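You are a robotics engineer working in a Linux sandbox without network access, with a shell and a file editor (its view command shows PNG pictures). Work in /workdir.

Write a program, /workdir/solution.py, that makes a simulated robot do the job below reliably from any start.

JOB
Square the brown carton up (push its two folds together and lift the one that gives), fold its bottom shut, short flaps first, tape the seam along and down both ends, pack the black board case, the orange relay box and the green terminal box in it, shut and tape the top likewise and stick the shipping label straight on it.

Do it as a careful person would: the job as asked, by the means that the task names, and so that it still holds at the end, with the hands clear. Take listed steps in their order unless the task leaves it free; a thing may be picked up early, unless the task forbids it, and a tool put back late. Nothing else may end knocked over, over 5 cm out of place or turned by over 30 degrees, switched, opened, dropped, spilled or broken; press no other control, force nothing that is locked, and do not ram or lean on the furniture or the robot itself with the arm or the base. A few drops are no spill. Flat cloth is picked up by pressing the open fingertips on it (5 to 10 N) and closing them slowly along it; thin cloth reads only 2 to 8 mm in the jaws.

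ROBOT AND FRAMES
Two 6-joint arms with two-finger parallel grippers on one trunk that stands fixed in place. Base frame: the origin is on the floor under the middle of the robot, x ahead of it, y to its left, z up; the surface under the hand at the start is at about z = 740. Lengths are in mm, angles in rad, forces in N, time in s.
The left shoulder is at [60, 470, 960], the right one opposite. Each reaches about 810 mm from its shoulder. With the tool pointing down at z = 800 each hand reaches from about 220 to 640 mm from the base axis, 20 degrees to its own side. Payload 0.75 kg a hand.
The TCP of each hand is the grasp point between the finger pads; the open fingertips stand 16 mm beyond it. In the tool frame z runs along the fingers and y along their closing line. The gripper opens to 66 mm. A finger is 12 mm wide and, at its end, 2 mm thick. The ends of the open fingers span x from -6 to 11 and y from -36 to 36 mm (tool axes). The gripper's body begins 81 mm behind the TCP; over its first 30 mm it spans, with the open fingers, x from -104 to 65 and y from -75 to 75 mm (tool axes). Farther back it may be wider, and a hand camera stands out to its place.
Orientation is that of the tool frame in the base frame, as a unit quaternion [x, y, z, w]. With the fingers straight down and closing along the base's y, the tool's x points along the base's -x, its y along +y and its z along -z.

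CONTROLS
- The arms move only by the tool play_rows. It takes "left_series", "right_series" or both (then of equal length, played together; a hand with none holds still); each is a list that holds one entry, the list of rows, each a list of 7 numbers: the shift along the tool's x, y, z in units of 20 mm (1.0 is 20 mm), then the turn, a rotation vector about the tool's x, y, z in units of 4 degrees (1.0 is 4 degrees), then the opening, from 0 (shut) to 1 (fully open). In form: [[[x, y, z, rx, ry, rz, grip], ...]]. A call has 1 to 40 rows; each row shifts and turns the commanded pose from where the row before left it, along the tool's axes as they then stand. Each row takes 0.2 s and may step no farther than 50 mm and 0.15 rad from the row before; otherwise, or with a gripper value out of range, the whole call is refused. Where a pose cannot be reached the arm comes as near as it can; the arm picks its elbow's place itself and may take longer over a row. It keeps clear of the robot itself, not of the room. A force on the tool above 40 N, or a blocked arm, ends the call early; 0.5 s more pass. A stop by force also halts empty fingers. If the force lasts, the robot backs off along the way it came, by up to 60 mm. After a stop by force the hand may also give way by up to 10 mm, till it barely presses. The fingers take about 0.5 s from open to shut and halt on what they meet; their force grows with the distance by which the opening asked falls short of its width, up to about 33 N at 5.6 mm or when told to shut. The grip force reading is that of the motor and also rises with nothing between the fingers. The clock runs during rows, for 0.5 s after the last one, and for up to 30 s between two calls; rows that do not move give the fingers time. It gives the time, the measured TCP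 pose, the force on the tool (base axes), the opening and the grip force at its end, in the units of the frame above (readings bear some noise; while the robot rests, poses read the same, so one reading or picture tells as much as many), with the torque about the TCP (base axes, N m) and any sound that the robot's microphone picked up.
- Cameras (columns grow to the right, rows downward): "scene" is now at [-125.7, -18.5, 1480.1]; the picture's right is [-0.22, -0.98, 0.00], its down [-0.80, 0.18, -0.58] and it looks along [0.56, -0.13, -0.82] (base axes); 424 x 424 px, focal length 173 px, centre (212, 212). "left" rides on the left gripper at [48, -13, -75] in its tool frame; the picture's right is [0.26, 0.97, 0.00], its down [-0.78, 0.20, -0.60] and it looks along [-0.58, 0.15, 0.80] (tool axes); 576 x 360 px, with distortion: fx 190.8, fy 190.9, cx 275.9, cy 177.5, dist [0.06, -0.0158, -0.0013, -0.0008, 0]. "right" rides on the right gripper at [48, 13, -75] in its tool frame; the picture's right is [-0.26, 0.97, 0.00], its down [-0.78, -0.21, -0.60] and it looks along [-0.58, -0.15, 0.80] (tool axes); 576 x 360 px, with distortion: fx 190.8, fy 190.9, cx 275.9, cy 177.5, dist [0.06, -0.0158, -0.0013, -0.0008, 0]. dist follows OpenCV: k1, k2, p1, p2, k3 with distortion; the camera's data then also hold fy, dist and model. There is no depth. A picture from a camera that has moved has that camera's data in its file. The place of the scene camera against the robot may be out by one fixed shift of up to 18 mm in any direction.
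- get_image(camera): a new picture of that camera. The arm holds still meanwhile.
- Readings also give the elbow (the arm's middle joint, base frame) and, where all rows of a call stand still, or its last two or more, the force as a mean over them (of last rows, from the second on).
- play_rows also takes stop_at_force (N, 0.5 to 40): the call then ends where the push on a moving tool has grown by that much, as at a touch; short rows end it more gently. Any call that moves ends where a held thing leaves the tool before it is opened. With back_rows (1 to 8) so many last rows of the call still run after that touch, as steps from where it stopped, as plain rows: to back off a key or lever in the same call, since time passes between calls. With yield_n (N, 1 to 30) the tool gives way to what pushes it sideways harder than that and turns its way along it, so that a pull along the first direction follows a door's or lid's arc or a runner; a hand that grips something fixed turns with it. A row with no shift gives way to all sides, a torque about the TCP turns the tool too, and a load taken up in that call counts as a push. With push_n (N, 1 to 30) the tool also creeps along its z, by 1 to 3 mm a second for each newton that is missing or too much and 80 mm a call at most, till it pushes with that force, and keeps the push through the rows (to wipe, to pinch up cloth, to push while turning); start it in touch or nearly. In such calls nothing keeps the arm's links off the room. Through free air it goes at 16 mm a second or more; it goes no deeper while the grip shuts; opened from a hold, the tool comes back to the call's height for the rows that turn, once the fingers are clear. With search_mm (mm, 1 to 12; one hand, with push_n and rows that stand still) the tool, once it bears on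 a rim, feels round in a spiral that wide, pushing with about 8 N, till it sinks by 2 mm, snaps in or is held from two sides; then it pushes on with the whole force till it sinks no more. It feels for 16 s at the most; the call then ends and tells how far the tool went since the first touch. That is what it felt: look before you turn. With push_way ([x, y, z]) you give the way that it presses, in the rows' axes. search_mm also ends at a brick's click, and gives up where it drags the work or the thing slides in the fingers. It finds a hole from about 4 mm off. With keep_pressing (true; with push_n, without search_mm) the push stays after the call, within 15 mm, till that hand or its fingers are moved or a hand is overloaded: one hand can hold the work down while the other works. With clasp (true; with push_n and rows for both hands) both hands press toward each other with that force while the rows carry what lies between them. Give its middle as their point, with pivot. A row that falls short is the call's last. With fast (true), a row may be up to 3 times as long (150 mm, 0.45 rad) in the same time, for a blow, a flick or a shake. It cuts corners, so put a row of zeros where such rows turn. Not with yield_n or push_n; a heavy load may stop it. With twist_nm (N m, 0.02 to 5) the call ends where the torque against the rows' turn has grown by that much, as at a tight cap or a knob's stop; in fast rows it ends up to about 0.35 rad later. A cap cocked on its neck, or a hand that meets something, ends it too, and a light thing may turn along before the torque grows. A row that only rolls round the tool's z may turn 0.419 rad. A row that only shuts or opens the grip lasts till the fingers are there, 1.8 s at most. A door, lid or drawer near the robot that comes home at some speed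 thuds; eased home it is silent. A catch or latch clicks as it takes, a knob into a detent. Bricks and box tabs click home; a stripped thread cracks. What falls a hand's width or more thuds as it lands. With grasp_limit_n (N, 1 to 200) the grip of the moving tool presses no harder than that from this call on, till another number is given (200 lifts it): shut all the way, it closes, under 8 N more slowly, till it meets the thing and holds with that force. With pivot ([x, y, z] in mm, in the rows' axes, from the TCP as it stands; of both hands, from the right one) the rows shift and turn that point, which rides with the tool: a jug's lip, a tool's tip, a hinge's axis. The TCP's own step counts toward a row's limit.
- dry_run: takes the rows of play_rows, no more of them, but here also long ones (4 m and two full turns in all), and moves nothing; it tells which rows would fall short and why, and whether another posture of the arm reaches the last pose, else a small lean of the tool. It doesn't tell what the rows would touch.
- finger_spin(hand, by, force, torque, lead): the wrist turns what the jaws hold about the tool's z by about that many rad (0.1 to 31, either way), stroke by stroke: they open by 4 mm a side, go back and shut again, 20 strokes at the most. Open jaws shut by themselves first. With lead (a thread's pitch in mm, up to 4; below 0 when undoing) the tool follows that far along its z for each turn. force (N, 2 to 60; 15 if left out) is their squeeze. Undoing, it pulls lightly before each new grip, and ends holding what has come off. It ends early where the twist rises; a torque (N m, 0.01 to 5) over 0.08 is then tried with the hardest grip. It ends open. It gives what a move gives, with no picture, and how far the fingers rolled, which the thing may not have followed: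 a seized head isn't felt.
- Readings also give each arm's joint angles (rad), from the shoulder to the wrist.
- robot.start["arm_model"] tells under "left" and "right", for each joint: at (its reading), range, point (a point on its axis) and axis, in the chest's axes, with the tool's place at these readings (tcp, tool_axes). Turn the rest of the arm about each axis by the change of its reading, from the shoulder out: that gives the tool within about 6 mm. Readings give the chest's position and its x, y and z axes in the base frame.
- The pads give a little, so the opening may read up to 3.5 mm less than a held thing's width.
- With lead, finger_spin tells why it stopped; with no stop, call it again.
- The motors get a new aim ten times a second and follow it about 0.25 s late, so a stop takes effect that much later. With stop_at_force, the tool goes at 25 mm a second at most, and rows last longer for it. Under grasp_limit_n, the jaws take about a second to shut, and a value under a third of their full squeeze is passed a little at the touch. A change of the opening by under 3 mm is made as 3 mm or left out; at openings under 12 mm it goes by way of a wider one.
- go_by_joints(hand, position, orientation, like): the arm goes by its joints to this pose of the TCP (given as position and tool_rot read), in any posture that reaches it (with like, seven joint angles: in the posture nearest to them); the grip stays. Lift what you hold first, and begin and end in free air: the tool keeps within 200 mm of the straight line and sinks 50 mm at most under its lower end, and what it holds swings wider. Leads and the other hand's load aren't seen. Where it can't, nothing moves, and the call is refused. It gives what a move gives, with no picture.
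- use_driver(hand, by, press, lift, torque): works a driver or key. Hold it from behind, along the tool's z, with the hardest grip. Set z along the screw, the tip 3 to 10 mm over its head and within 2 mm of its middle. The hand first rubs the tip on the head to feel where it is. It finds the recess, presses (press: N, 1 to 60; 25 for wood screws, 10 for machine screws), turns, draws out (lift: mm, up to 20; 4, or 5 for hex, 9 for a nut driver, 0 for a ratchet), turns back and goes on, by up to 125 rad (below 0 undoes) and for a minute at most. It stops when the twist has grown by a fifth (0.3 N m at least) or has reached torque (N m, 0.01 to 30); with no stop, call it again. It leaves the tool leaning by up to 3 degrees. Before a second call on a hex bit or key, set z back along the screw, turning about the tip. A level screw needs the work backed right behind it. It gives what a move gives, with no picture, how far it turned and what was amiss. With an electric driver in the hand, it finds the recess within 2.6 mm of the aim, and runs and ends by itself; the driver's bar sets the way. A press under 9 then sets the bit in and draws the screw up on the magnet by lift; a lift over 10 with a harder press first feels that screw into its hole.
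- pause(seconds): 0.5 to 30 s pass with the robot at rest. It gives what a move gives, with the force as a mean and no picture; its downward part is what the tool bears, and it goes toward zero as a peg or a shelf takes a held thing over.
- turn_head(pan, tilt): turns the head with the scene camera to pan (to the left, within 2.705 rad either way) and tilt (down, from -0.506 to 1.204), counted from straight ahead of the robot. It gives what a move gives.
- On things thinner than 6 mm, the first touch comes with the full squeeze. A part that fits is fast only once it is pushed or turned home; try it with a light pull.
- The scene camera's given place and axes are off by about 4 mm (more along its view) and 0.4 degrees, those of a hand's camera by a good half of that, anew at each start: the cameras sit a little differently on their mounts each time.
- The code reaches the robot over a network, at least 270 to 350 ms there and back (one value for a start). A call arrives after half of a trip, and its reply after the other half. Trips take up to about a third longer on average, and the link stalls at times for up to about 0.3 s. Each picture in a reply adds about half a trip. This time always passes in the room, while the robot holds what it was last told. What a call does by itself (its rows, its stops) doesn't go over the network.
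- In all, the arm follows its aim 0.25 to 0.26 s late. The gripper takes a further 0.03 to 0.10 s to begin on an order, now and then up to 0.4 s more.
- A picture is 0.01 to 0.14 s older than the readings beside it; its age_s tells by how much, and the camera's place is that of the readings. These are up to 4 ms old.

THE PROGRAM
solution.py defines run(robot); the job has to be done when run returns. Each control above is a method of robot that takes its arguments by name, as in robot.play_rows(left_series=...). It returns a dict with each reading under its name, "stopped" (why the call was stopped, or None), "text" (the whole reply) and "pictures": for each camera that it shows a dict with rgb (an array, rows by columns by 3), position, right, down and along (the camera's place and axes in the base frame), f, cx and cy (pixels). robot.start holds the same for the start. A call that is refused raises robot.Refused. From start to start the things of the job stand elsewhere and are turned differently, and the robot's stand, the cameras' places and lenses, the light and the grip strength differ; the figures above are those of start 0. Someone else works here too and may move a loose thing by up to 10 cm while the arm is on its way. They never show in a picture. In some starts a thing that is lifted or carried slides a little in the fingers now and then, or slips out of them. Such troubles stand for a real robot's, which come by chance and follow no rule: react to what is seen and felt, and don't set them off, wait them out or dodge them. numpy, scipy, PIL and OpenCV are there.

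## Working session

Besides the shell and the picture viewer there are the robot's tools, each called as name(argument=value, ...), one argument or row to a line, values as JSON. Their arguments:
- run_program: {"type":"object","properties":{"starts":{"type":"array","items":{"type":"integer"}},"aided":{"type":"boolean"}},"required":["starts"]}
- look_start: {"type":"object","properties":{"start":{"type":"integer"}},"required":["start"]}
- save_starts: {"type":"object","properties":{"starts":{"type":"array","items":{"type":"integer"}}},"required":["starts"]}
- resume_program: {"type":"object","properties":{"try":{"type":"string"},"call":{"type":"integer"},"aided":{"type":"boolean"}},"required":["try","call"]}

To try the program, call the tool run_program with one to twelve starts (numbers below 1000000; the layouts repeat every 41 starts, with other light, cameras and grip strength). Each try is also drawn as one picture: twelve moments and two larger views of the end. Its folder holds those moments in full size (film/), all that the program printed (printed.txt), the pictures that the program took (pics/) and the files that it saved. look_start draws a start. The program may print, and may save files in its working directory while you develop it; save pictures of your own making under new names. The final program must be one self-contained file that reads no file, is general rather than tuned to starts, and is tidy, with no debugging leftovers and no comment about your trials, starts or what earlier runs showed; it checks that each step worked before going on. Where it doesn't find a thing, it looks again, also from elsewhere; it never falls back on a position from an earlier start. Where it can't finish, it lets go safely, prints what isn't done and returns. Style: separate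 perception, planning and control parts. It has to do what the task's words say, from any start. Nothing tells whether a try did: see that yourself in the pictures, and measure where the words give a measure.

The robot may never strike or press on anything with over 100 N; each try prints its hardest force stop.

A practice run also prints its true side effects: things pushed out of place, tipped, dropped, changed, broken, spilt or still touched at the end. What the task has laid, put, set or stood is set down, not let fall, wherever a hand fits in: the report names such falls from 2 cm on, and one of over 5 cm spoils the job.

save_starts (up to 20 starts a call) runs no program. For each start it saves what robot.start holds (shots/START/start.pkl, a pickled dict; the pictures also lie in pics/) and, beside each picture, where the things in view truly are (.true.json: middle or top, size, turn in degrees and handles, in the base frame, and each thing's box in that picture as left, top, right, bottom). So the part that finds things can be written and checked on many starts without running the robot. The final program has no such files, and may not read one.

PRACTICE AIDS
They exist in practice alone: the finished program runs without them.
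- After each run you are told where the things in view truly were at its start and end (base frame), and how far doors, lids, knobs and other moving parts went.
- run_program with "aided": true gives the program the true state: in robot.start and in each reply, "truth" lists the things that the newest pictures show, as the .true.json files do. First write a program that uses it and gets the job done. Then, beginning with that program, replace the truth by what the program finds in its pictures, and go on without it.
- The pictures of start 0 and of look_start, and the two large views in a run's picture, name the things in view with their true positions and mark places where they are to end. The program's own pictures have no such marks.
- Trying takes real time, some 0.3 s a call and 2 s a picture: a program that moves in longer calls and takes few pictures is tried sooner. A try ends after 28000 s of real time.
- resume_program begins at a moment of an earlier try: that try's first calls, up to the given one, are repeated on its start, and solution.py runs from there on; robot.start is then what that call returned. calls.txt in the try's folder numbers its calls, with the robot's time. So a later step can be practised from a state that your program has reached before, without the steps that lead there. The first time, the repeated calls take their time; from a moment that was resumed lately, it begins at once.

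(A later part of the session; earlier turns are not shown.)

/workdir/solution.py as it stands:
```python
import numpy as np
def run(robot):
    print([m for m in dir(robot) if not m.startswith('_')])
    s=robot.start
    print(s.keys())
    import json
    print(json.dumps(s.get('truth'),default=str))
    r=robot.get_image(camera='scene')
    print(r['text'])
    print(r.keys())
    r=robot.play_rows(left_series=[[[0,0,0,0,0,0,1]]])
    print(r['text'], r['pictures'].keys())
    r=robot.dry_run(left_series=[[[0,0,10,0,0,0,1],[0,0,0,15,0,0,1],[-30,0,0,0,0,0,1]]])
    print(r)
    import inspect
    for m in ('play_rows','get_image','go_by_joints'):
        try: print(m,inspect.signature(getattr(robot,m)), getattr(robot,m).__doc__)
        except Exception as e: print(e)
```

run_program(
  starts=[0],
  aided=true,
)

```text
start 0: the program ran to its end; ended at 2 s after 3 calls; force stops 0; side effects: none; picture: runs/004_start0/film.png
truly, at the start (base frame, mm): brown carton middle [450.0, -179.0, 742.0], turned -90.0 degrees; black board case middle [496.0, 172.0, 753.0], turned -68.0 degrees; brown carton inside top [408.0, -179.0, 818.0], turned -90.0 degrees; orange relay box middle [396.0, 31.0, 757.0], turned 24.0 degrees; green terminal box middle [489.0, 36.0, 755.0], turned -88.0 degrees; shipping label middle [648.0, 83.0, 815.0], turned -78.0 degrees; brown carton back bottom flap middle [364.0, -329.0, 751.0], turned to 0.0 degrees (shut 90.0, open 0.0); brown carton back wall middle [450.0, -329.0, 751.0], turned to 178.0 degrees (shut 90.0, open 0.0); brown carton front bottom flap middle [364.0, -179.0, 742.0], turned to 0.0 degrees (shut 90.0, open 0.0); brown carton left bottom flap middle [367.0, -144.0, 748.0], turned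 to 0.0 degrees (shut 90.0, open 0.0); brown carton left wall middle [450.0, -144.0, 748.0], turned to 2.0 degrees (shut 90.0, open 0.0); brown carton back top flap middle [537.0, -329.0, 751.0], turned to 0.0 degrees (shut 90.0, open 0.0); brown carton front top flap middle [536.0, -179.0, 742.0], turned to 0.0 degrees (shut 90.0, open 0.0); brown carton left top flap middle [532.0, -144.0, 748.0], turned to 0.0 degrees (shut 90.0, open 0.0); label feeder middle [674.0, 88.0, 777.0], turned -78.0 degrees
truly, at the end (base frame, mm): brown carton middle [450.0, -179.0, 742.0], turned -90.0 degrees; black board case middle [496.0, 172.0, 753.0], turned -68.0 degrees; brown carton inside top [408.0, -179.0, 818.0], turned -90.0 degrees; orange relay box middle [396.0, 31.0, 757.0], turned 24.0 degrees; green terminal box middle [489.0, 36.0, 755.0], turned -88.0 degrees; shipping label middle [648.0, 83.0, 815.0], turned -78.0 degrees; brown carton back bottom flap middle [364.0, -329.0, 751.0], turned to 0.0 degrees (shut 90.0, open 0.0); brown carton back wall middle [450.0, -329.0, 751.0], turned to 178.0 degrees (shut 90.0, open 0.0); brown carton front bottom flap middle [364.0, -179.0, 742.0], turned to 0.0 degrees (shut 90.0, open 0.0); brown carton left bottom flap middle [367.0, -144.0, 748.0], turned to 0.0 degrees (shut 90.0, open 0.0); brown carton left wall middle [450.0, -144.0, 748.0], turned to 2.0 degrees (shut 90.0, open 0.0); brown carton back top flap middle [537.0, -329.0, 751.0], turned to 0.0 degrees (shut 90.0, open 0.0); brown carton front top flap middle [536.0, -179.0, 742.0], turned to 0.0 degrees (shut 90.0, open 0.0); brown carton left top flap middle [532.0, -144.0, 748.0], turned to 0.0 degrees (shut 90.0, open 0.0); label feeder middle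 [674.0, 88.0, 777.0], turned -78.0 degrees
truly, parts that move: brown carton back bottom flap turns from 90 (shut) to 0 (open) degrees: 0 at the start, 0 to 0 on the way, 0 at the end; brown carton back wall turns from 90 (shut) to 0 (open) degrees: 178 at the start, 178 to 178 on the way, 178 at the end; brown carton front bottom flap turns from 90 (shut) to 0 (open) degrees: 0 at the start, 0 to 0 on the way, 0 at the end; brown carton left bottom flap turns from 90 (shut) to 0 (open) degrees: 0 at the start, 0 to 0 on the way, 0 at the end; brown carton left wall turns from 90 (shut) to 0 (open) degrees: 2 at the start, 2 to 2 on the way, 2 at the end; brown carton back top flap turns from 90 (shut) to 0 (open) degrees: 0 at the start, 0 to 0 on the way, 0 at the end; brown carton front top flap turns from 90 (shut) to 0 (open) degrees: 0 at the start, 0 to 0 on the way, 0 at the end; brown carton left top flap turns from 90 (shut) to 0 (open) degrees: 0 at the start, 0 to 0 on the way, 0 at the end
wn carton inside', 'top': [408.0, -179.0, 818.0], 'size': [208.0, 138.0], 'yaw': -90.0}, {'name': 'orange relay box', 'centre': [396.0, 31.0, 757.0], 'size': [82.0, 50.0, 34.0], 'yaw': 24.0, 'tilt': 0, 'foot_top_z': [740.0, 774.0]}, {'name': 'green terminal box', 'centre': [489.0, 36.0, 755.0], 'size': [72.0, 46.0, 30.0], 'yaw': -88.0, 'tilt': 0, 'foot_top_z': [740.0, 770.0]}, {'name': 'shipping label', 'centre': [648.0, 83.0, 815.0], 'size': [76.0, 114.0, 0.0], 'yaw': -78.0, 'tilt': 0, 'foot_top_z': [814.0, 816.0]}, {'name': 'brown carton back bottom flap', 'centre': [364.0, -329.0, 751.0], 'handles': [[334.0, -365.0, 751.0]], 'moves': 'turns', 'axis': [0.0, -1.0, 0.0], 'pivot': [402.0, -329.0, 751.0], 'now': 0.0, 'shut_open': [90.0, 0.0]}, {'name': 'brown carton back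 wall', 'centre': [450.0, -329.0, 751.0], 'moves': 'turns', 'axis': [-1.0, 0.0, 0.0], 'pivot': [451.0, -439.0, 749.0], 'now': 178.0, 'shut_open': [90.0, 0.0]}, {'name': 'brown carton front bottom flap', 'centre': [364.0, -179.0, 742.0], 'handles': [[334.0, -144.0, 742.0]], 'moves': 'turns', 'axis': [0.0, 1.0, 0.0], 'pivot': [402.0, -179.0, 742.0], 'now': 0.0, 'shut_open': [90.0, 0.0]}, {'name': 'brown carton left bottom flap', 'centre': [367.0, -144.0, 748.0], 'handles': [[338.0, -168.0, 749.0]], 'moves': 'turns', 'axis': [0.0, -1.0, 0.03], 'pivot': [406.0, -144.0, 748.0], 'now': 0.0, 'shut_open': [90.0, 0.0]}, {'name': 'brown carton left wall', 'centre': [450.0, -144.0, 748.0], 'moves': 'turns', 'axis': [-1.0, 0.0, 0.0], 'pivot': [450.0, -219.0, 749.0], 'now': 2.0, 'shut_open': [90.0, 0.0]}, {'name': 'brown carton back top flap', 'centre': [537.0, -329.0, 751.0], 'handles': [[566.0, -329.0, 751.0]], 'moves': 'turns', 'axis': [0.0, 1.0, 0.0], 'pivot': [499.0, -329.0, 751.0], 'now': 0.0, 'shut_open': [90.0, 0.0]}, {'name': 'brown carton front top flap', 'centre': [536.0, -179.0, 742.0], 'handles': [[566.0, -179.0, 742.0]], 'moves': 'turns', 'axis': [0.0, -1.0, 0.0], 'pivot': [498.0, -179.0, 742.0], 'now': 0.0, 'shut_open': [90.0, 0.0]}, {'name': 'brown carton left top flap', 'centre': [532.0, -144.0, 748.0], 'handles': [[562.0, -144.0, 748.0]], 'moves': 'turns', 'axis': [0.0, 1.0, -0.03], 'pivot': [494.0, -144.0, 748.0], 'now': 0.0, 'shut_open': [90.0, 0.0]}, {'name': 'label feeder', 'centre': [674.0, 88.0, 777.0], 'size': [120.0, 118.0, 75.0], 'yaw': -78.0, 'tilt': 0, 'foot_top_z': [740.0, 815.0]}], 'pictures': {}}
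play_rows (**given) None
get_image (**given) None
go_by_joints (**given) None
```

```bash
cd /workdir; ls -R runs/004_start0; cat runs/004_start0/calls.txt; cut -c1-900 runs/004_start0/printed.txt
```

```text
runs/004_start0:
calls.txt
film
film.png
pics
printed.txt
solution.py

runs/004_start0/film:
00_0s.png
01_0s.png
02_0s.png
03_0s.png
04_0s.png
05_0s.png
06_0s.png
07_0s.png
08_0s.png
09_2s.png
10_2s.png
11_2s.png

runs/004_start0/pics:
000_left.json
000_left.png
000_right.json
000_right.png
000_scene.json
000_scene.png
001_scene.json
001_scene.png
1 0.2 s get_image
2 1.4 s play_rows
3 1.8 s dry_run
['Refused', 'start']
dict_keys(['stopped', 'text', 'time_s', 'left_position', 'left_tool_rot', 'left_wrist_force', 'left_ft_torque', 'left_finger_gap', 'left_finger_force', 'left_joint angles', 'left_elbow', 'right_position', 'right_tool_rot', 'right_wrist_force', 'right_ft_torque', 'right_finger_gap', 'right_finger_force', 'right_joint angles', 'right_elbow', 'chest position', 'chest axes', 'head pan, tilt', 'truth', 'pictures', 'arm_model'])
[{"name": "brown carton", "centre": [450.0, -179.0, 742.0], "size": [220.0, 96.0, 4.0], "yaw": -90.0, "tilt": 0, "foot_top_z": [740.0, 743.0]}, {"name": "black board case", "centre": [496.0, 172.0, 753.0], "size": [120.0, 54.0, 26.0], "yaw": -68.0, "tilt": 0, "foot_top_z": [740.0, 766.0]}, {"name": "brown carton inside", "top": [408.0, -179.0, 818.0], "size": [208.0, 138.0], "yaw": -90.0}, {"name": "orange relay box", "centre": [396.0, 31.0, 757.0], "size": [82.0, 50.0, 34.0], "yaw": 24.0, "tilt": 0, "foot_top_z": [740.0, 774.0]}, {"name": "green terminal box", "centre": [489.0, 36.0, 755.0], "size": [72.0, 46.0, 30.0], "yaw": -88.0, "tilt": 0, "foot_top_z": [740.0, 770.0]}, {"name": "shipping label", "centre": [648.0, 83.0, 815.0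], "size": [76.0, 114.0, 0.0], "yaw": -78.0, "tilt": 0, "foot_top_z": [814.0, 816.0]}, {"name": "brown carton back bottom flap", "centre": [364.0, -329.0, 751.0
taken
dict_keys(['stopped', 'text', 'taken', 'truth', 'pictures'])
time_s: 1.4
left_position: [342.0, 83.3, 1037.0]
left_tool_rot: [0.002, 1.0, 0.005, -0.005]
left_wrist_force: [6.0, -7.3, 5.0]
left_mean force: [6.28, -7.9, 4.69]
left_ft_torque: [0.26, 0.12, 0.02]
left_finger_gap: 66.0
left_finger_force: 0.1
left_joint angles: [0.939, 0.447, 0.0, 1.018, 0.002, 1.693, 0.935]
left_elbow: [168.1, 321.9, 1205.0]
right_position: [369.0, -275.8, 1051.4]
right_tool_rot: [-0.002, 1.0, -0.005, -0.008]
right_wrist_force: [-5.3, -3.3, -3.2]
right_mean force: [-4.34, -2.45, -3.0]
right_ft_torque: [0.08, -0.17, 0.0]
right_finger_gap: 66.0
right_finger_force: 0.0
right_joint angles: [0.562, 0.031, 0.0, 1.564, 0.0, 1.566, 0.559]
right_elbow: [117.9, -432.9, 1258.1]
left joints allow a turn about the tool's z of: [3.84, -2.094]
chest position: [0.1, 0.1, 960.1]
chest axes: [[1.0, 0.0, 0.0], [0.0, 1.0, 0.0], [0.0, 0.0, 1.0]]
head pan, tilt: [-0.223, 0.958] dict_keys([])
{'stopped': None, 'text': 'left hand would fall short: row 3 (row 3: joint 2 at its end (1 is at the shoulder); short by 325.0 mm and 0.0 rad; no clear posture reaches the last pose from here)', 'left hand would fall short': 'row 3 (row 3: joint 2 at its end (1 is at the shoulder); short by 325.0 mm and 0.0 rad; no clear posture reaches the last pose from here)', 'truth': [{'name': 'brown carton', 'centre': [450.0, -179.0, 742.0], 'size': [220.0, 96.0, 4.0], 'yaw': -90.0, 'tilt': 0, 'foot_top_z': [740.0, 743.0]}, {'name': 'black board case', 'centre': [496.0, 172.0, 753.0], 'size': [120.0, 54.0, 26.0], 'yaw': -68.0, 'tilt': 0, 'foot_top_z': [740.0, 766.0]}, {'name':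 'brown carton inside', 'top': [408.0, -179.0, 818.0], 'size': [208.0, 138.0], 'yaw': -90.0}, {'name': 'orange relay box', 'centre': [396.0, 31.0, 757.0], 'size': [82.0, 50.0, 34.0], 'yaw': 24.0, 'tilt': 0, 'foot_top_z': [740.
play_rows (**given) None
get_image (**given) None
go_by_joints (**given) None
```

View /workdir/runs/004_start0/film.png

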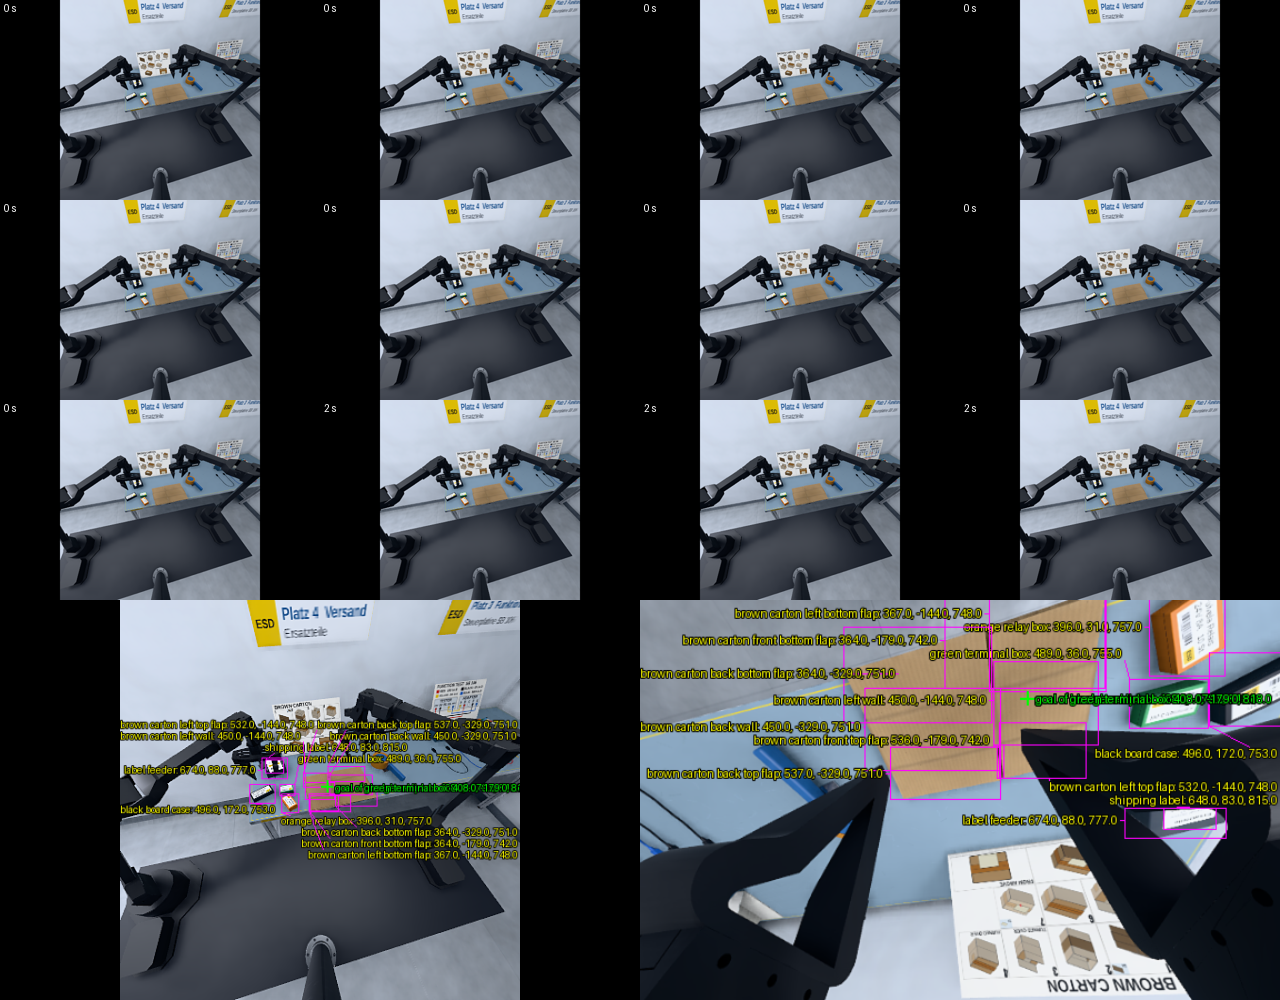

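```bash
cd /workdir; mkdir -p src exp; cat > src/base0.py <<'E'
import numpy as np, cv2, json, pickle, os
from scipy.spatial.transform import Rotation as Rot
def A(*v): return np.array(v,float)
def unit(v): v=np.asarray(v,float); return v/np.linalg.norm(v)
def rotv(v): return Rot.from_rotvec(v).as_matrix()
def rvec(R): return Rot.from_matrix(R).as_rotvec()
def frame(z,x=None,y=None):
    z=unit(z)
    if x is not None:
        x=np.asarray(x,float); x=unit(x-z*(x@z)); y=np.cross(z,x)
    else:
        y=np.asarray(y,float); y=unit(y-z*(y@z)); x=np.cross(y,z)
    return np.column_stack([x,y,z])
CAMP={'left':A(48,-13,-75),'right':A(48,13,-75)}
CAMR={'left':np.column_stack([A(.26,.97,0),A(-.78,.2,-.6),A(-.58,.15,.8)]),'right':np.column_stack([A(-.26,.97,0),A(-.78,-.21,-.6),A(-.58,-.15,.8)])}
def look_pose(h,eye,target,down):
    z=unit(np.asarray(target,float)-eye); C=frame(z,y=down)
    u,s,vt=np.linalg.svd(CAMR[h]); R=C@(u@vt).T
    return np.asarray(eye,float)-R@CAMP[h],R
LOG=open('log.txt','w')
def log(*a): print(*a,file=LOG,flush=True)
class Bot:
    def __init__(s,robot):
        s.r=robot; s.last=robot.start
        s.cmd={h:s.meas(h) for h in ('left','right')}
        s.grip={h:min(1,s.last[h+'_finger_gap']/66) for h in ('left','right')}
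    def meas(s,h): return A(*s.last[h+'_position']),Rot.from_quat(s.last[h+'_tool_rot']).as_matrix()
    def move(s,left=None,right=None,step=25,turn=.1,**kw):
        T={h:t for h,t in (('left',left),('right',right)) if t is not None}
        n=1
        for h,t in T.items():
            p,R=s.cmd[h]; n=max(n,int(np.ceil(np.linalg.norm(t[0]-p)/step)),int(np.ceil(np.linalg.norm(rvec(R.T@t[1]))/turn)))
        rows={}
        for h,t in T.items():
            p,R=s.cmd[h]; w=rvec(R.T@t[1])/n; d=(t[0]-p)/n; g=t[2] if len(t)>2 else s.grip[h]; rs=[]
            for i in range(n):
                rs.append([*(R.T@d/20),*(w/np.radians(4)),g]); R=R@rotv(w)
            rows[h]=[[float(x) for x in r] for r in rs]; s.cmd[h]=(A(*t[0]),t[1]); s.grip[h]=g
        for i in range(0,n,40):
            s.last=s.r.play_rows(**{h+'_series':[rows[h][i:i+40]] for h in rows},**kw)
        for h in T:
            p,R=s.meas(h); log(h,'cmd',s.cmd[h][0].round(1),'err',(p-s.cmd[h][0]).round(1),np.degrees(rvec(R@s.cmd[h][1].T)).round(1),'F',s.last[h+'_wrist_force'],'q',s.last[h+'_joint angles'],s.last['stopped'])
        return s.last
    def pic(s,c):
        r=s.r.get_image(camera=c); return r
E
cat > exp/e1.py <<'E'
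def run(robot):
    b=Bot(robot)
    # start 3: leaflet 683,-328,873 ; gun 476,-656 ; feeder 488,-3 ; label 463,-10
    b.move(left=(A(300,250,1000),b.cmd['left'][1]))
    for eye in (A(480,-330,980),):
        p,R=look_pose('right',eye,A(670,-328,900),A(0,0,1))
        b.move(right=(p,R)); r=b.pic('right'); log(r)
        for dy in (-90,90):
            p,R=look_pose('right',eye+A(60,dy,0),A(690,-328+dy,940),A(0,0,1))
            b.move(right=(p,R)); b.pic('right')
    p,R=look_pose('right',A(420,-640,980),A(500,-656,770),A(1,0,0))
    b.move(right=(p,R)); b.pic('right')
    p,R=look_pose('right',A(480,-650,920),A(580,-650,770),A(1,0,0))
    b.move(right=(p,R)); b.pic('right')
    p,R=look_pose('right',A(520,-500,900),A(530,-650,810),A(0,-1,1))
    b.move(right=(p,R)); b.pic('right')
    p,R=look_pose('left',A(380,-10,950),A(480,-3,800),A(1,0,0))
    b.move(left=(p,R)); b.pic('left')
    p,R=look_pose('left',A(420,200,900),A(460,-3,830),A(0,-1,1))
    b.move(left=(p,R)); b.pic('left')
    b.pic('scene')
E
cat src/base0.py exp/e1.py > solution.py
```

```text
(no output)
```

run_program(
  starts=[3],
  aided=true,
)

```text
start 3: the program ran to its end; ended at 32 s after 18 calls; force stops 0; side effects: none; picture: runs/005_start3/film.png
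truly, at the start (base frame, mm): brown carton middle [343.0, -222.0, 742.0], turned -80.0 degrees; black board case middle [340.0, 75.0, 753.0], turned -82.0 degrees; brown carton inside top [301.0, -229.0, 818.0], turned -80.0 degrees; orange relay box middle [442.0, 131.0, 757.0], turned -170.0 degrees; green terminal box middle [300.0, -47.0, 755.0], turned 121.0 degrees; shipping label middle [463.0, -10.0, 815.0], turned -75.0 degrees; brown carton back wall middle [370.0, -369.0, 751.0], turned to 178.0 degrees (shut 90.0, open 0.0); brown carton back top flap middle [455.0, -354.0, 751.0], turned to 0.0 degrees (shut 90.0, open 0.0); brown carton back bottom flap middle [285.0, -385.0, 751.0], turned to 0.0 degrees (shut 90.0, open 0.0); label feeder middle [488.0, -3.0, 777.0], turned -75.0 degrees; blue tape gun middle [476.0, -656.0, 769.0], turned 9.0 degrees; carton leaflet middle [683.0, -328.0, 873.0], turned -87.0 degrees; brown carton front top flap middle [428.0, -206.0, 742.0], turned to 0.0 degrees (shut 90.0, open 0.0); brown carton left wall middle [337.0, -187.0, 748.0], turned to 2.0 degrees (shut 90.0, open 0.0); brown carton left top flap middle [418.0, -172.0, 748.0], turned to 0.0 degrees (shut 90.0, open 0.0); brown carton front bottom flap middle [258.0, -237.0, 742.0], turned to 0.0 degrees (shut 90.0, open 0.0)
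truly, at the end (base frame, mm): black board case middle [340.0, 75.0, 753.0], turned -82.0 degrees; brown carton inside top [301.0, -229.0, 818.0], turned -80.0 degrees; orange relay box middle [442.0, 131.0, 757.0], turned -170.0 degrees; green terminal box middle [300.0, -47.0, 755.0], turned 121.0 degrees; shipping label middle [463.0, -10.0, 815.0], turned -75.0 degrees; blue tape gun middle [476.0, -656.0, 769.0], turned 9.0 degrees; label feeder middle [488.0, -3.0, 777.0], turned -75.0 degrees; brown carton back top flap middle [455.0, -354.0, 751.0], turned to 0.0 degrees (shut 90.0, open 0.0); brown carton back wall middle [370.0, -369.0, 751.0], turned to 178.0 degrees (shut 90.0, open 0.0); carton leaflet middle [683.0, -328.0, 873.0], turned -87.0 degrees; brown carton back bottom flap middle [285.0, -385.0, 751.0], turned to 0.0 degrees (shut 90.0, open 0.0); brown carton left top flap middle [418.0, -172.0, 748.0], turned to 0.0 degrees (shut 90.0, open 0.0); brown carton left wall middle [337.0, -187.0, 748.0], turned to 2.0 degrees (shut 90.0, open 0.0); brown carton front top flap middle [428.0, -206.0, 742.0], turned to 0.0 degrees (shut 90.0, open 0.0); brown carton left bottom flap middle [255.0, -202.0, 748.0], turned to 0.0 degrees (shut 90.0, open 0.0); returns bin middle [835.0, -840.0, 770.0], turned -90.0 degrees
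truly, parts that move: brown carton back wall turns from 90 (shut) to 0 (open) degrees: 178 at the start, 178 to 178 on the way, 178 at the end; brown carton back top flap turns from 90 (shut) to 0 (open) degrees: 0 at the start, 0 to 0 on the way, 0 at the end; brown carton back bottom flap turns from 90 (shut) to 0 (open) degrees: 0 at the start, 0 to 0 on the way, 0 at the end; brown carton front top flap turns from 90 (shut) to 0 (open) degrees: 0 at the start, 0 to 0 on the way, 0 at the end; brown carton left wall turns from 90 (shut) to 0 (open) degrees: 2 at the start, 2 to 2 on the way, 2 at the end; brown carton left top flap turns from 90 (shut) to 0 (open) degrees: 0 at the start, 0 to 0 on the way, 0 at the end; brown carton front bottom flap turns from 90 (shut) to 0 (open) degrees: 0 at the start, 0 to 0 on the way, 0 at the end; brown carton left bottom flap turns from 90 (shut) to 0 (open) degrees: 0 at the start, 0 to 0 on the way, 0 at the end
```

```bash
cd /workdir; ls . runs/005_start3 runs/005_start3/pics; cut -c1-300 runs/005_start3/log.txt; cat runs/005_start3/calls.txt | head -20; python3 -c "
from PIL import Image
import glob
f=sorted(glob.glob('runs/005_start3/pics/*_right.png'))[1:4]
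ims=[Image.open(x).rotate(180).resize((1152,720),Image.LANCZOS).crop((100,0,1052,720)) for x in f]
M=Image.new('RGB',(952*2,1440))
for k,i in enumerate(ims): M.paste(i,((k%2)*952,(k//2)*720))
M.save('v/a.png')
"
```

```text
.:
exp
pics
runs
shots
solution.py
src
start0
v

runs/005_start3:
calls.txt
film
film.png
log.txt
pics
printed.txt
solution.py

runs/005_start3/pics:
000_left.json
000_left.png
000_right.json
000_right.png
000_scene.json
000_scene.png
003_right.json
003_right.png
006_right.json
006_right.png
008_right.json
008_right.png
011_right.json
011_right.png
013_right.json
013_right.png
016_right.json
016_right.png
018_left.json
018_left.png
021_left.json
021_left.png
022_scene.json
022_scene.png
left cmd [ 300.  250. 1000.] err [ 0.4 -1.1 -1. ] [-0.1  0.1  0.1] F [6.5, -6.3, 1.0] q [0.744, -0.075, 0.0, 1.864, 0.0, 1.368, 0.74] None
right cmd [ 560.9 -329.5  940.6] err [-4.4 -2.5 -1.3] [-0.2  0.6 -0.2] F [-8.6, -3.7, 0.3] q [0.335, 0.295, 0.0, 1.676, -0.262, 0.691, 0.227] None
{'stopped': None, 'text': 'taken', 'taken': '', 'truth': [{'name': 'brown carton', 'centre': [343.0, -222.0, 742.0], 'size': [220.0, 96.0, 4.0], 'yaw': -80.0, 'tilt': 0, 'foot_top_z': [740.0, 743.0]}, {'name': 'black board case', 'centre': [340.0, 75.0, 753.0], 'size': [120.0, 54.0, 26.0], 'yaw': -8
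        [132, 158, 166],
        [134, 160, 167],
        ...,
        [154, 180, 185],
        [148, 174, 182],
        [149, 178, 188]],

       [[129, 157, 164],
        [134, 159, 168],
        [133, 161, 166],
        ...,
        [154, 179, 187],
        [153, 177, 186],
        [153, 179, 188]],

       [[130, 157, 166],
        [135, 160, 169],
        [136, 162, 170],
        ...,
        [153, 178, 187],
        [153, 177, 187],
        [150, 176, 187]],

       ...,

       [[ 17,  18,   9],
        [ 19,  17,  10],
        [ 21,  19,  10],
        ...,
        [ 17,  19,  13],
        [ 21,  21,  16],
        [ 23,  24,  19]],

       [[ 24,  21,  13],
        [ 21,  19,  11],
        [ 21,  21,  12],
        ...,
        [ 19,  21,  13],
        [ 22,  25,  17],
        [ 24,  26,  19]],

       [[ 28,  24,  15],
        [ 21,  19,  12],
        [ 24,  22,  13],
        ...,
        [ 21,  23,  17],
        [ 21,  23,  18],
        [ 22,  23,  19]]], shape=(360, 576, 3), dtype=uint8)}}}
right cmd [ 625.5 -419.2  952. ] err [-2.7 -1.2 -1. ] [-0.3  0.6  0.1] F [-10.1, -0.4, 0.2] q [0.112, 0.368, 0.0, 1.576, -0.127, 0.545, -0.077] None
right cmd [ 625.5 -239.2  952. ] err [-2.7 -0.1 -1.8] [-0.5  0.3  0.4] F [-11.9, -6.3, -0.8] q [0.482, 0.545, 0.0, 1.288, -0.429, 0.747, 0.433] None
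right cmd [ 447.3 -646.9  894.5] err [-1.5  3.   0.4] [ 0.4 -0.3 -0. ] F [-10.9, 3.3, -0.8] q [-0.349, 0.475, 0.0, 1.482, -0.159, 1.422, -0.559] None
right cmd [ 525.7 -650.4  842.5] err [-2.5  3.9  0.5] [ 0.5  0.5 -0.1] F [-10.6, 4.4, 1.3] q [-0.358, 0.663, 0.0, 1.311, -0.017, 1.229, -0.613] None
right cmd [ 524.8 -574.4  849.6] err [-1.5  1.6 -3.8] [ 0.3  0.2 -0.2] F [-0.2, -0.3, -2.1] q [-0.063, 0.52, 0.0, 1.613, -0.459, 0.984, 1.47] None
left cmd [425.6  -6.  872.5] err [-7.5 18.2 14.1] [-0.6 -0.5  1.3] F [0.9, -0.6, 1.4] q [0.902, 1.138, 0.0, 0.253, 0.016, 1.808, 0.672] None
left cmd [437.2 118.3 866.5] err [-12.   18.1   3.8] [0.  0.  0.9] F [9.0, -6.1, -4.1] q [0.609, 0.356, 0.0, 1.887, 0.756, 0.49, -1.709] None
1 2.3 s play_rows
2 4.5 s play_rows
3 4.9 s get_image
4 6.9 s play_rows
5 7.4 s get_image
6 10.0 s play_rows
7 10.3 s get_image
8 15.0 s play_rows
9 15.3 s get_image
10 17.2 s play_rows
11 17.6 s get_image
12 21.8 s play_rows
13 22.2 s get_image
14 26.1 s play_rows
15 26.4 s get_image
16 30.9 s play_rows
17 31.2 s get_image
18 31.8 s get_image
```

View /workdir/v/a.png

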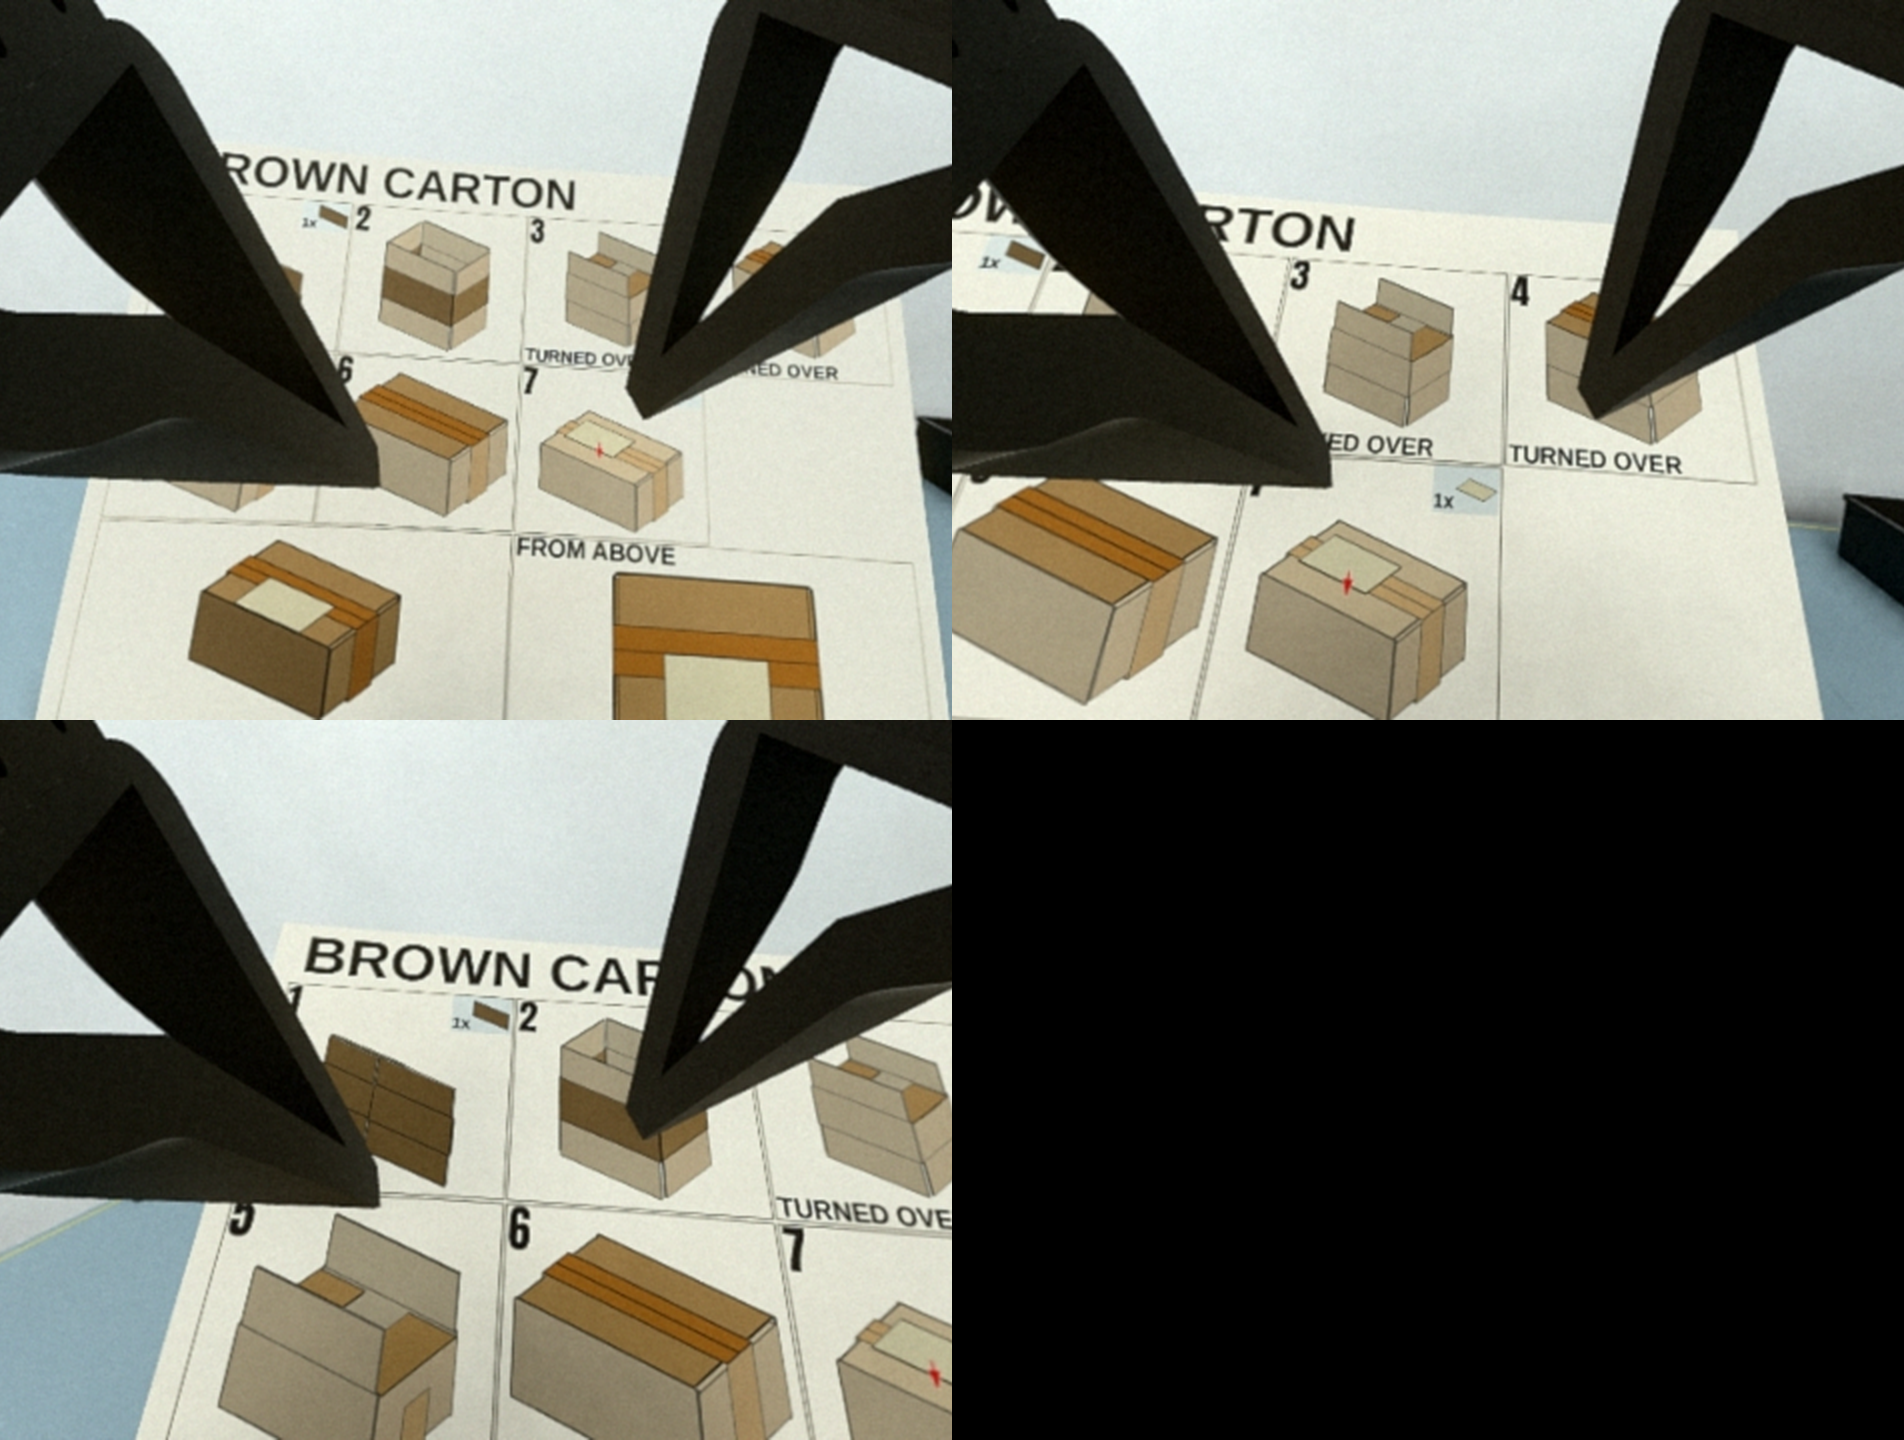

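```bash
cd /workdir; grep cmd runs/005_start3/log.txt | tail -3 >/dev/null; python3 -c "
from PIL import Image
import glob
f=sorted(glob.glob('runs/005_start3/pics/*_right.png'))[4:7]+sorted(glob.glob('runs/005_start3/pics/*_left.png'))[1:]
ims=[Image.open(x).rotate(180).resize((922,576),Image.LANCZOS) for x in f]
M=Image.new('RGB',(922*2,576*3))
for k,i in enumerate(ims): M.paste(i,((k%2)*922,(k//2)*576))
M.paste(Image.open('runs/005_start3/pics/022_scene.png').crop((60,60,424,290)).resize((922,576),Image.LANCZOS),(922,1152))
M.save('v/a.png')
"
```

```text
(no output)
```

View /workdir/v/a.png

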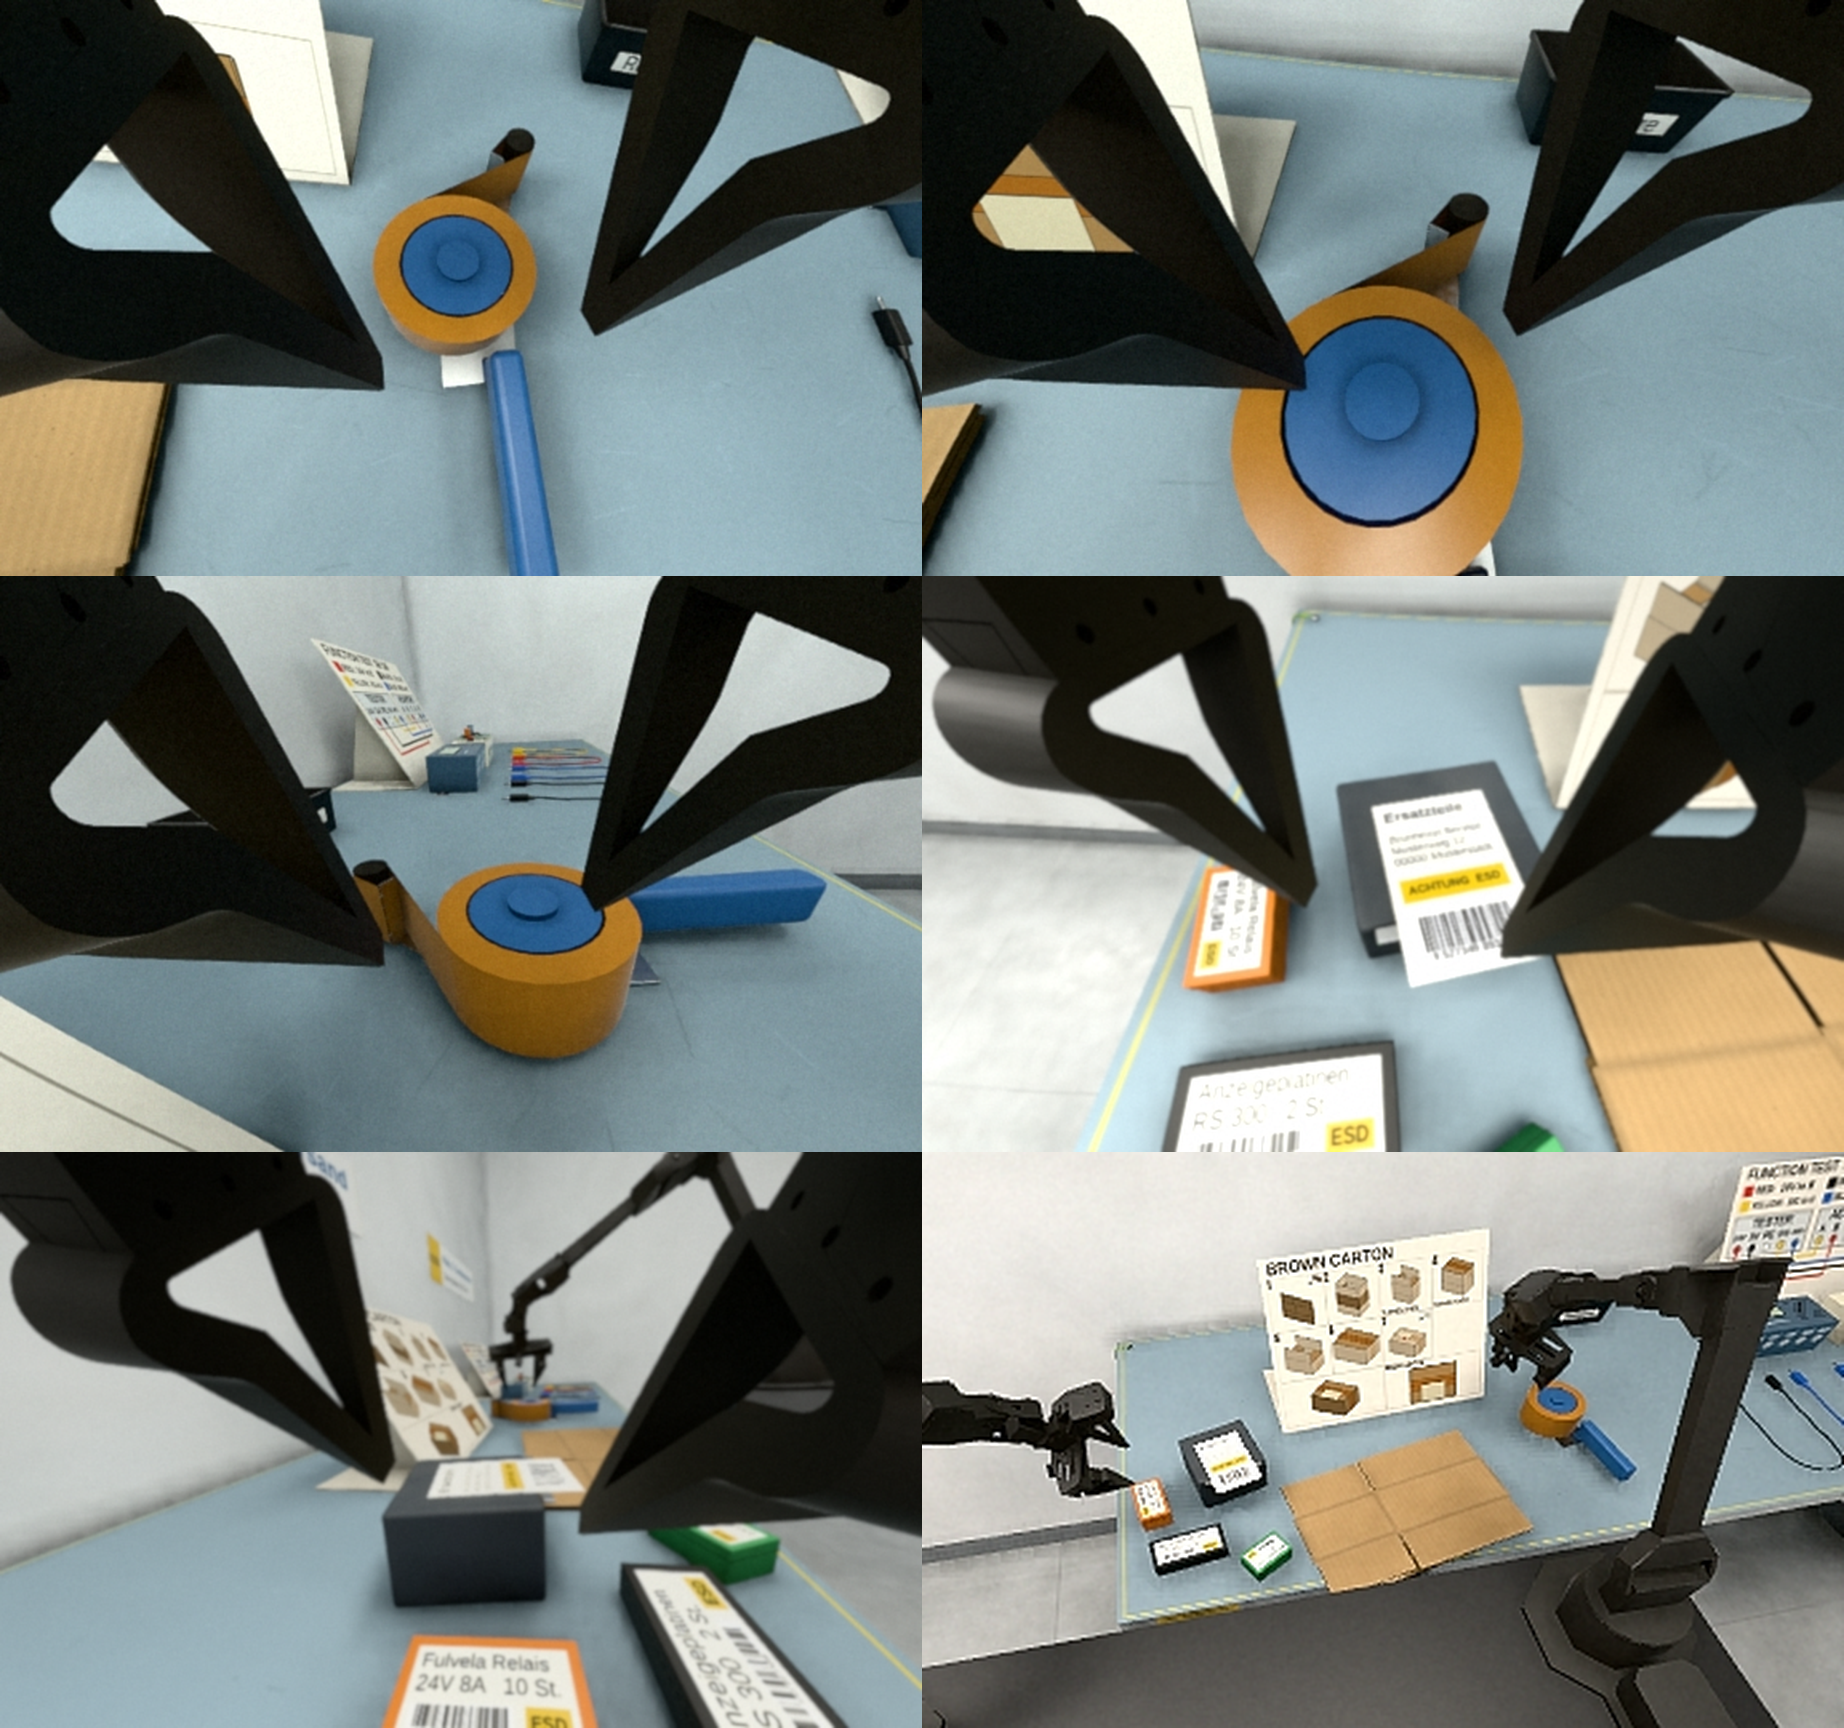

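```bash
cd /workdir; cat > v/kin_fit.py <<'E'
import pickle, numpy as np
from scipy.spatial.transform import Rotation as Rot
np.set_printoptions(precision=3,suppress=True,linewidth=200)
for s in (0,1,2,3,4,5):
  d=pickle.load(open(f'shots/{s}/start.pkl','rb'))
  for h in ('left','right'):
    m=d['arm_model'][h]
    at=np.array(m['at']);P=np.array(m['point']);Ax=np.array(m['axis']);tcp=np.array(m['tcp']);R=np.array(m['tool_axes']).T
    # unwind to zero
    P=P.copy();Ax=Ax.copy()
    for j in range(7):
        if j==2: continue
        Q=Rot.from_rotvec(-at[j]*Ax[j]/np.linalg.norm(Ax[j])).as_matrix()
        for k in range(j+1,7): P[k]=P[j]+Q@(P[k]-P[j]);Ax[k]=Q@Ax[k]
        tcp=P[j]+Q@(tcp-P[j]);R=Q@R
    if s==0: print(h);print(P);print(Ax);print(R)
    print(tcp, P[1], P[3],P[5], d['chest position'], d['chest axes'])
E
python3 v/kin_fit.py
```

```text
left
[[ 60.    470.    -48.1  ]
 [ 60.    470.      0.   ]
 [ 60.    470.      0.   ]
 [119.531 469.962 300.04 ]
 [119.593 470.028 500.042]
 [119.623 469.95  600.025]
 [119.627 470.009 704.74 ]]
[[ 0.  0. -1.]
 [-0.  1.  0.]
 [ 0.  0.  0.]
 [-0.  1.  0.]
 [-0.  0. -1.]
 [-0.  1.  0.]
 [-0.  0. -1.]]
[[ 1.     0.001 -0.001]
 [-0.001  1.     0.   ]
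 [ 0.001 -0.     1.   ]]
[119.604 470.05  799.754] [ 60. 470.   0.] [119.531 469.962 300.04 ] [119.623 469.95  600.025] [0.1, 0.1, 960.1] [[1.0, 0.0, 0.0], [0.0, 1.0, 0.0], [0.0, 0.0, 1.0]]
right
[[  60.    -470.     -48.   ]
 [  60.    -470.       0.   ]
 [  60.    -470.       0.   ]
 [ 119.62  -470.006  299.96 ]
 [ 119.576 -470.021  499.89 ]
 [ 119.603 -470.028  599.855]
 [ 119.504 -470.013  704.566]]
[[ 0.  0.  1.]
 [ 0.  1.  0.]
 [ 0.  0.  0.]
 [ 0.  1. -0.]
 [-0. -0.  1.]
 [ 0.  1. -0.]
 [-0. -0.  1.]]
[[ 1.    -0.001 -0.001]
 [ 0.001  1.    -0.   ]
 [ 0.001 -0.     1.   ]]
[ 119.457 -470.029  799.577] [  60. -470.    0.] [ 119.62  -470.006  299.96 ] [ 119.603 -470.028  599.855] [0.1, 0.1, 960.1] [[1.0, 0.0, 0.0], [0.0, 1.0, 0.0], [0.0, 0.0, 1.0]]
[119.49  469.944 799.785] [ 60. 470.   0.] [119.54  469.976 300.016] [119.563 470.01  600.056] [0.1, 0.0, 960.2] [[1.0, 0.0004, 0.0], [-0.0004, 1.0, 0.0], [0.0, 0.0, 1.0]]
[ 119.575 -470.001  799.759] [  60. -470.   -0.] [ 119.566 -470.041  300.011] [ 119.566 -470.026  600.034] [0.1, 0.0, 960.2] [[1.0, 0.0004, 0.0], [-0.0004, 1.0, 0.0], [0.0, 0.0, 1.0]]
[119.556 470.026 799.746] [ 60. 470.   0.] [119.558 470.042 300.016] [119.651 470.    600.024] [0.1, 0.1, 960.0] [[1.0, 0.0004, 0.0], [-0.0004, 1.0, 0.0], [0.0, 0.0, 1.0]]
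[ 119.382 -469.934  799.736] [  60. -470.    0.] [ 119.492 -469.966  300.028] [ 119.523 -470.022  600.015] [0.1, 0.1, 960.0] [[1.0, 0.0004, 0.0], [-0.0004, 1.0, 0.0], [0.0, 0.0, 1.0]]
[119.305 470.064 799.678] [ 60. 470.   0.] [119.507 469.987 299.966] [119.474 470.027 599.955] [0.0, 0.0, 960.0] [[1.0, 0.0, 0.0], [0.0, 1.0, 0.0], [0.0, 0.0, 1.0]]
[ 119.42  -469.995  799.646] [  60. -470.    0.] [ 119.542 -469.957  299.959] [ 119.465 -469.942  599.922] [0.0, 0.0, 960.0] [[1.0, 0.0, 0.0], [0.0, 1.0, 0.0], [0.0, 0.0, 1.0]]
[119.525 469.964 799.898] [ 60. 470.   0.] [119.563 470.038 300.04 ] [119.542 469.984 600.069] [0.1, 0.0, 960.2] [[1.0, 0.0, 0.0], [0.0, 1.0, 0.0], [0.0, 0.0, 1.0]]
[ 119.581 -469.97   799.741] [  60. -470.   -0.] [ 119.596 -470.003  300.06 ] [ 119.688 -470.045  600.017] [0.1, 0.0, 960.2] [[1.0, 0.0, 0.0], [0.0, 1.0, 0.0], [0.0, 0.0, 1.0]]
[119.504 469.942 799.741] [ 60. 470.   0.] [119.569 470.029 299.97 ] [119.554 469.975 600.012] [0.1, -0.2, 959.9] [[1.0, 0.0, 0.0], [0.0, 1.0, 0.0], [0.0, 0.0, 1.0]]
[ 119.507 -469.909  799.733] [  60. -470.    0.] [ 119.552 -470.042  300.011] [ 119.617 -470.046  600.005] [0.1, -0.2, 959.9] [[1.0, 0.0, 0.0], [0.0, 1.0, 0.0], [0.0, 0.0, 1.0]]
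```

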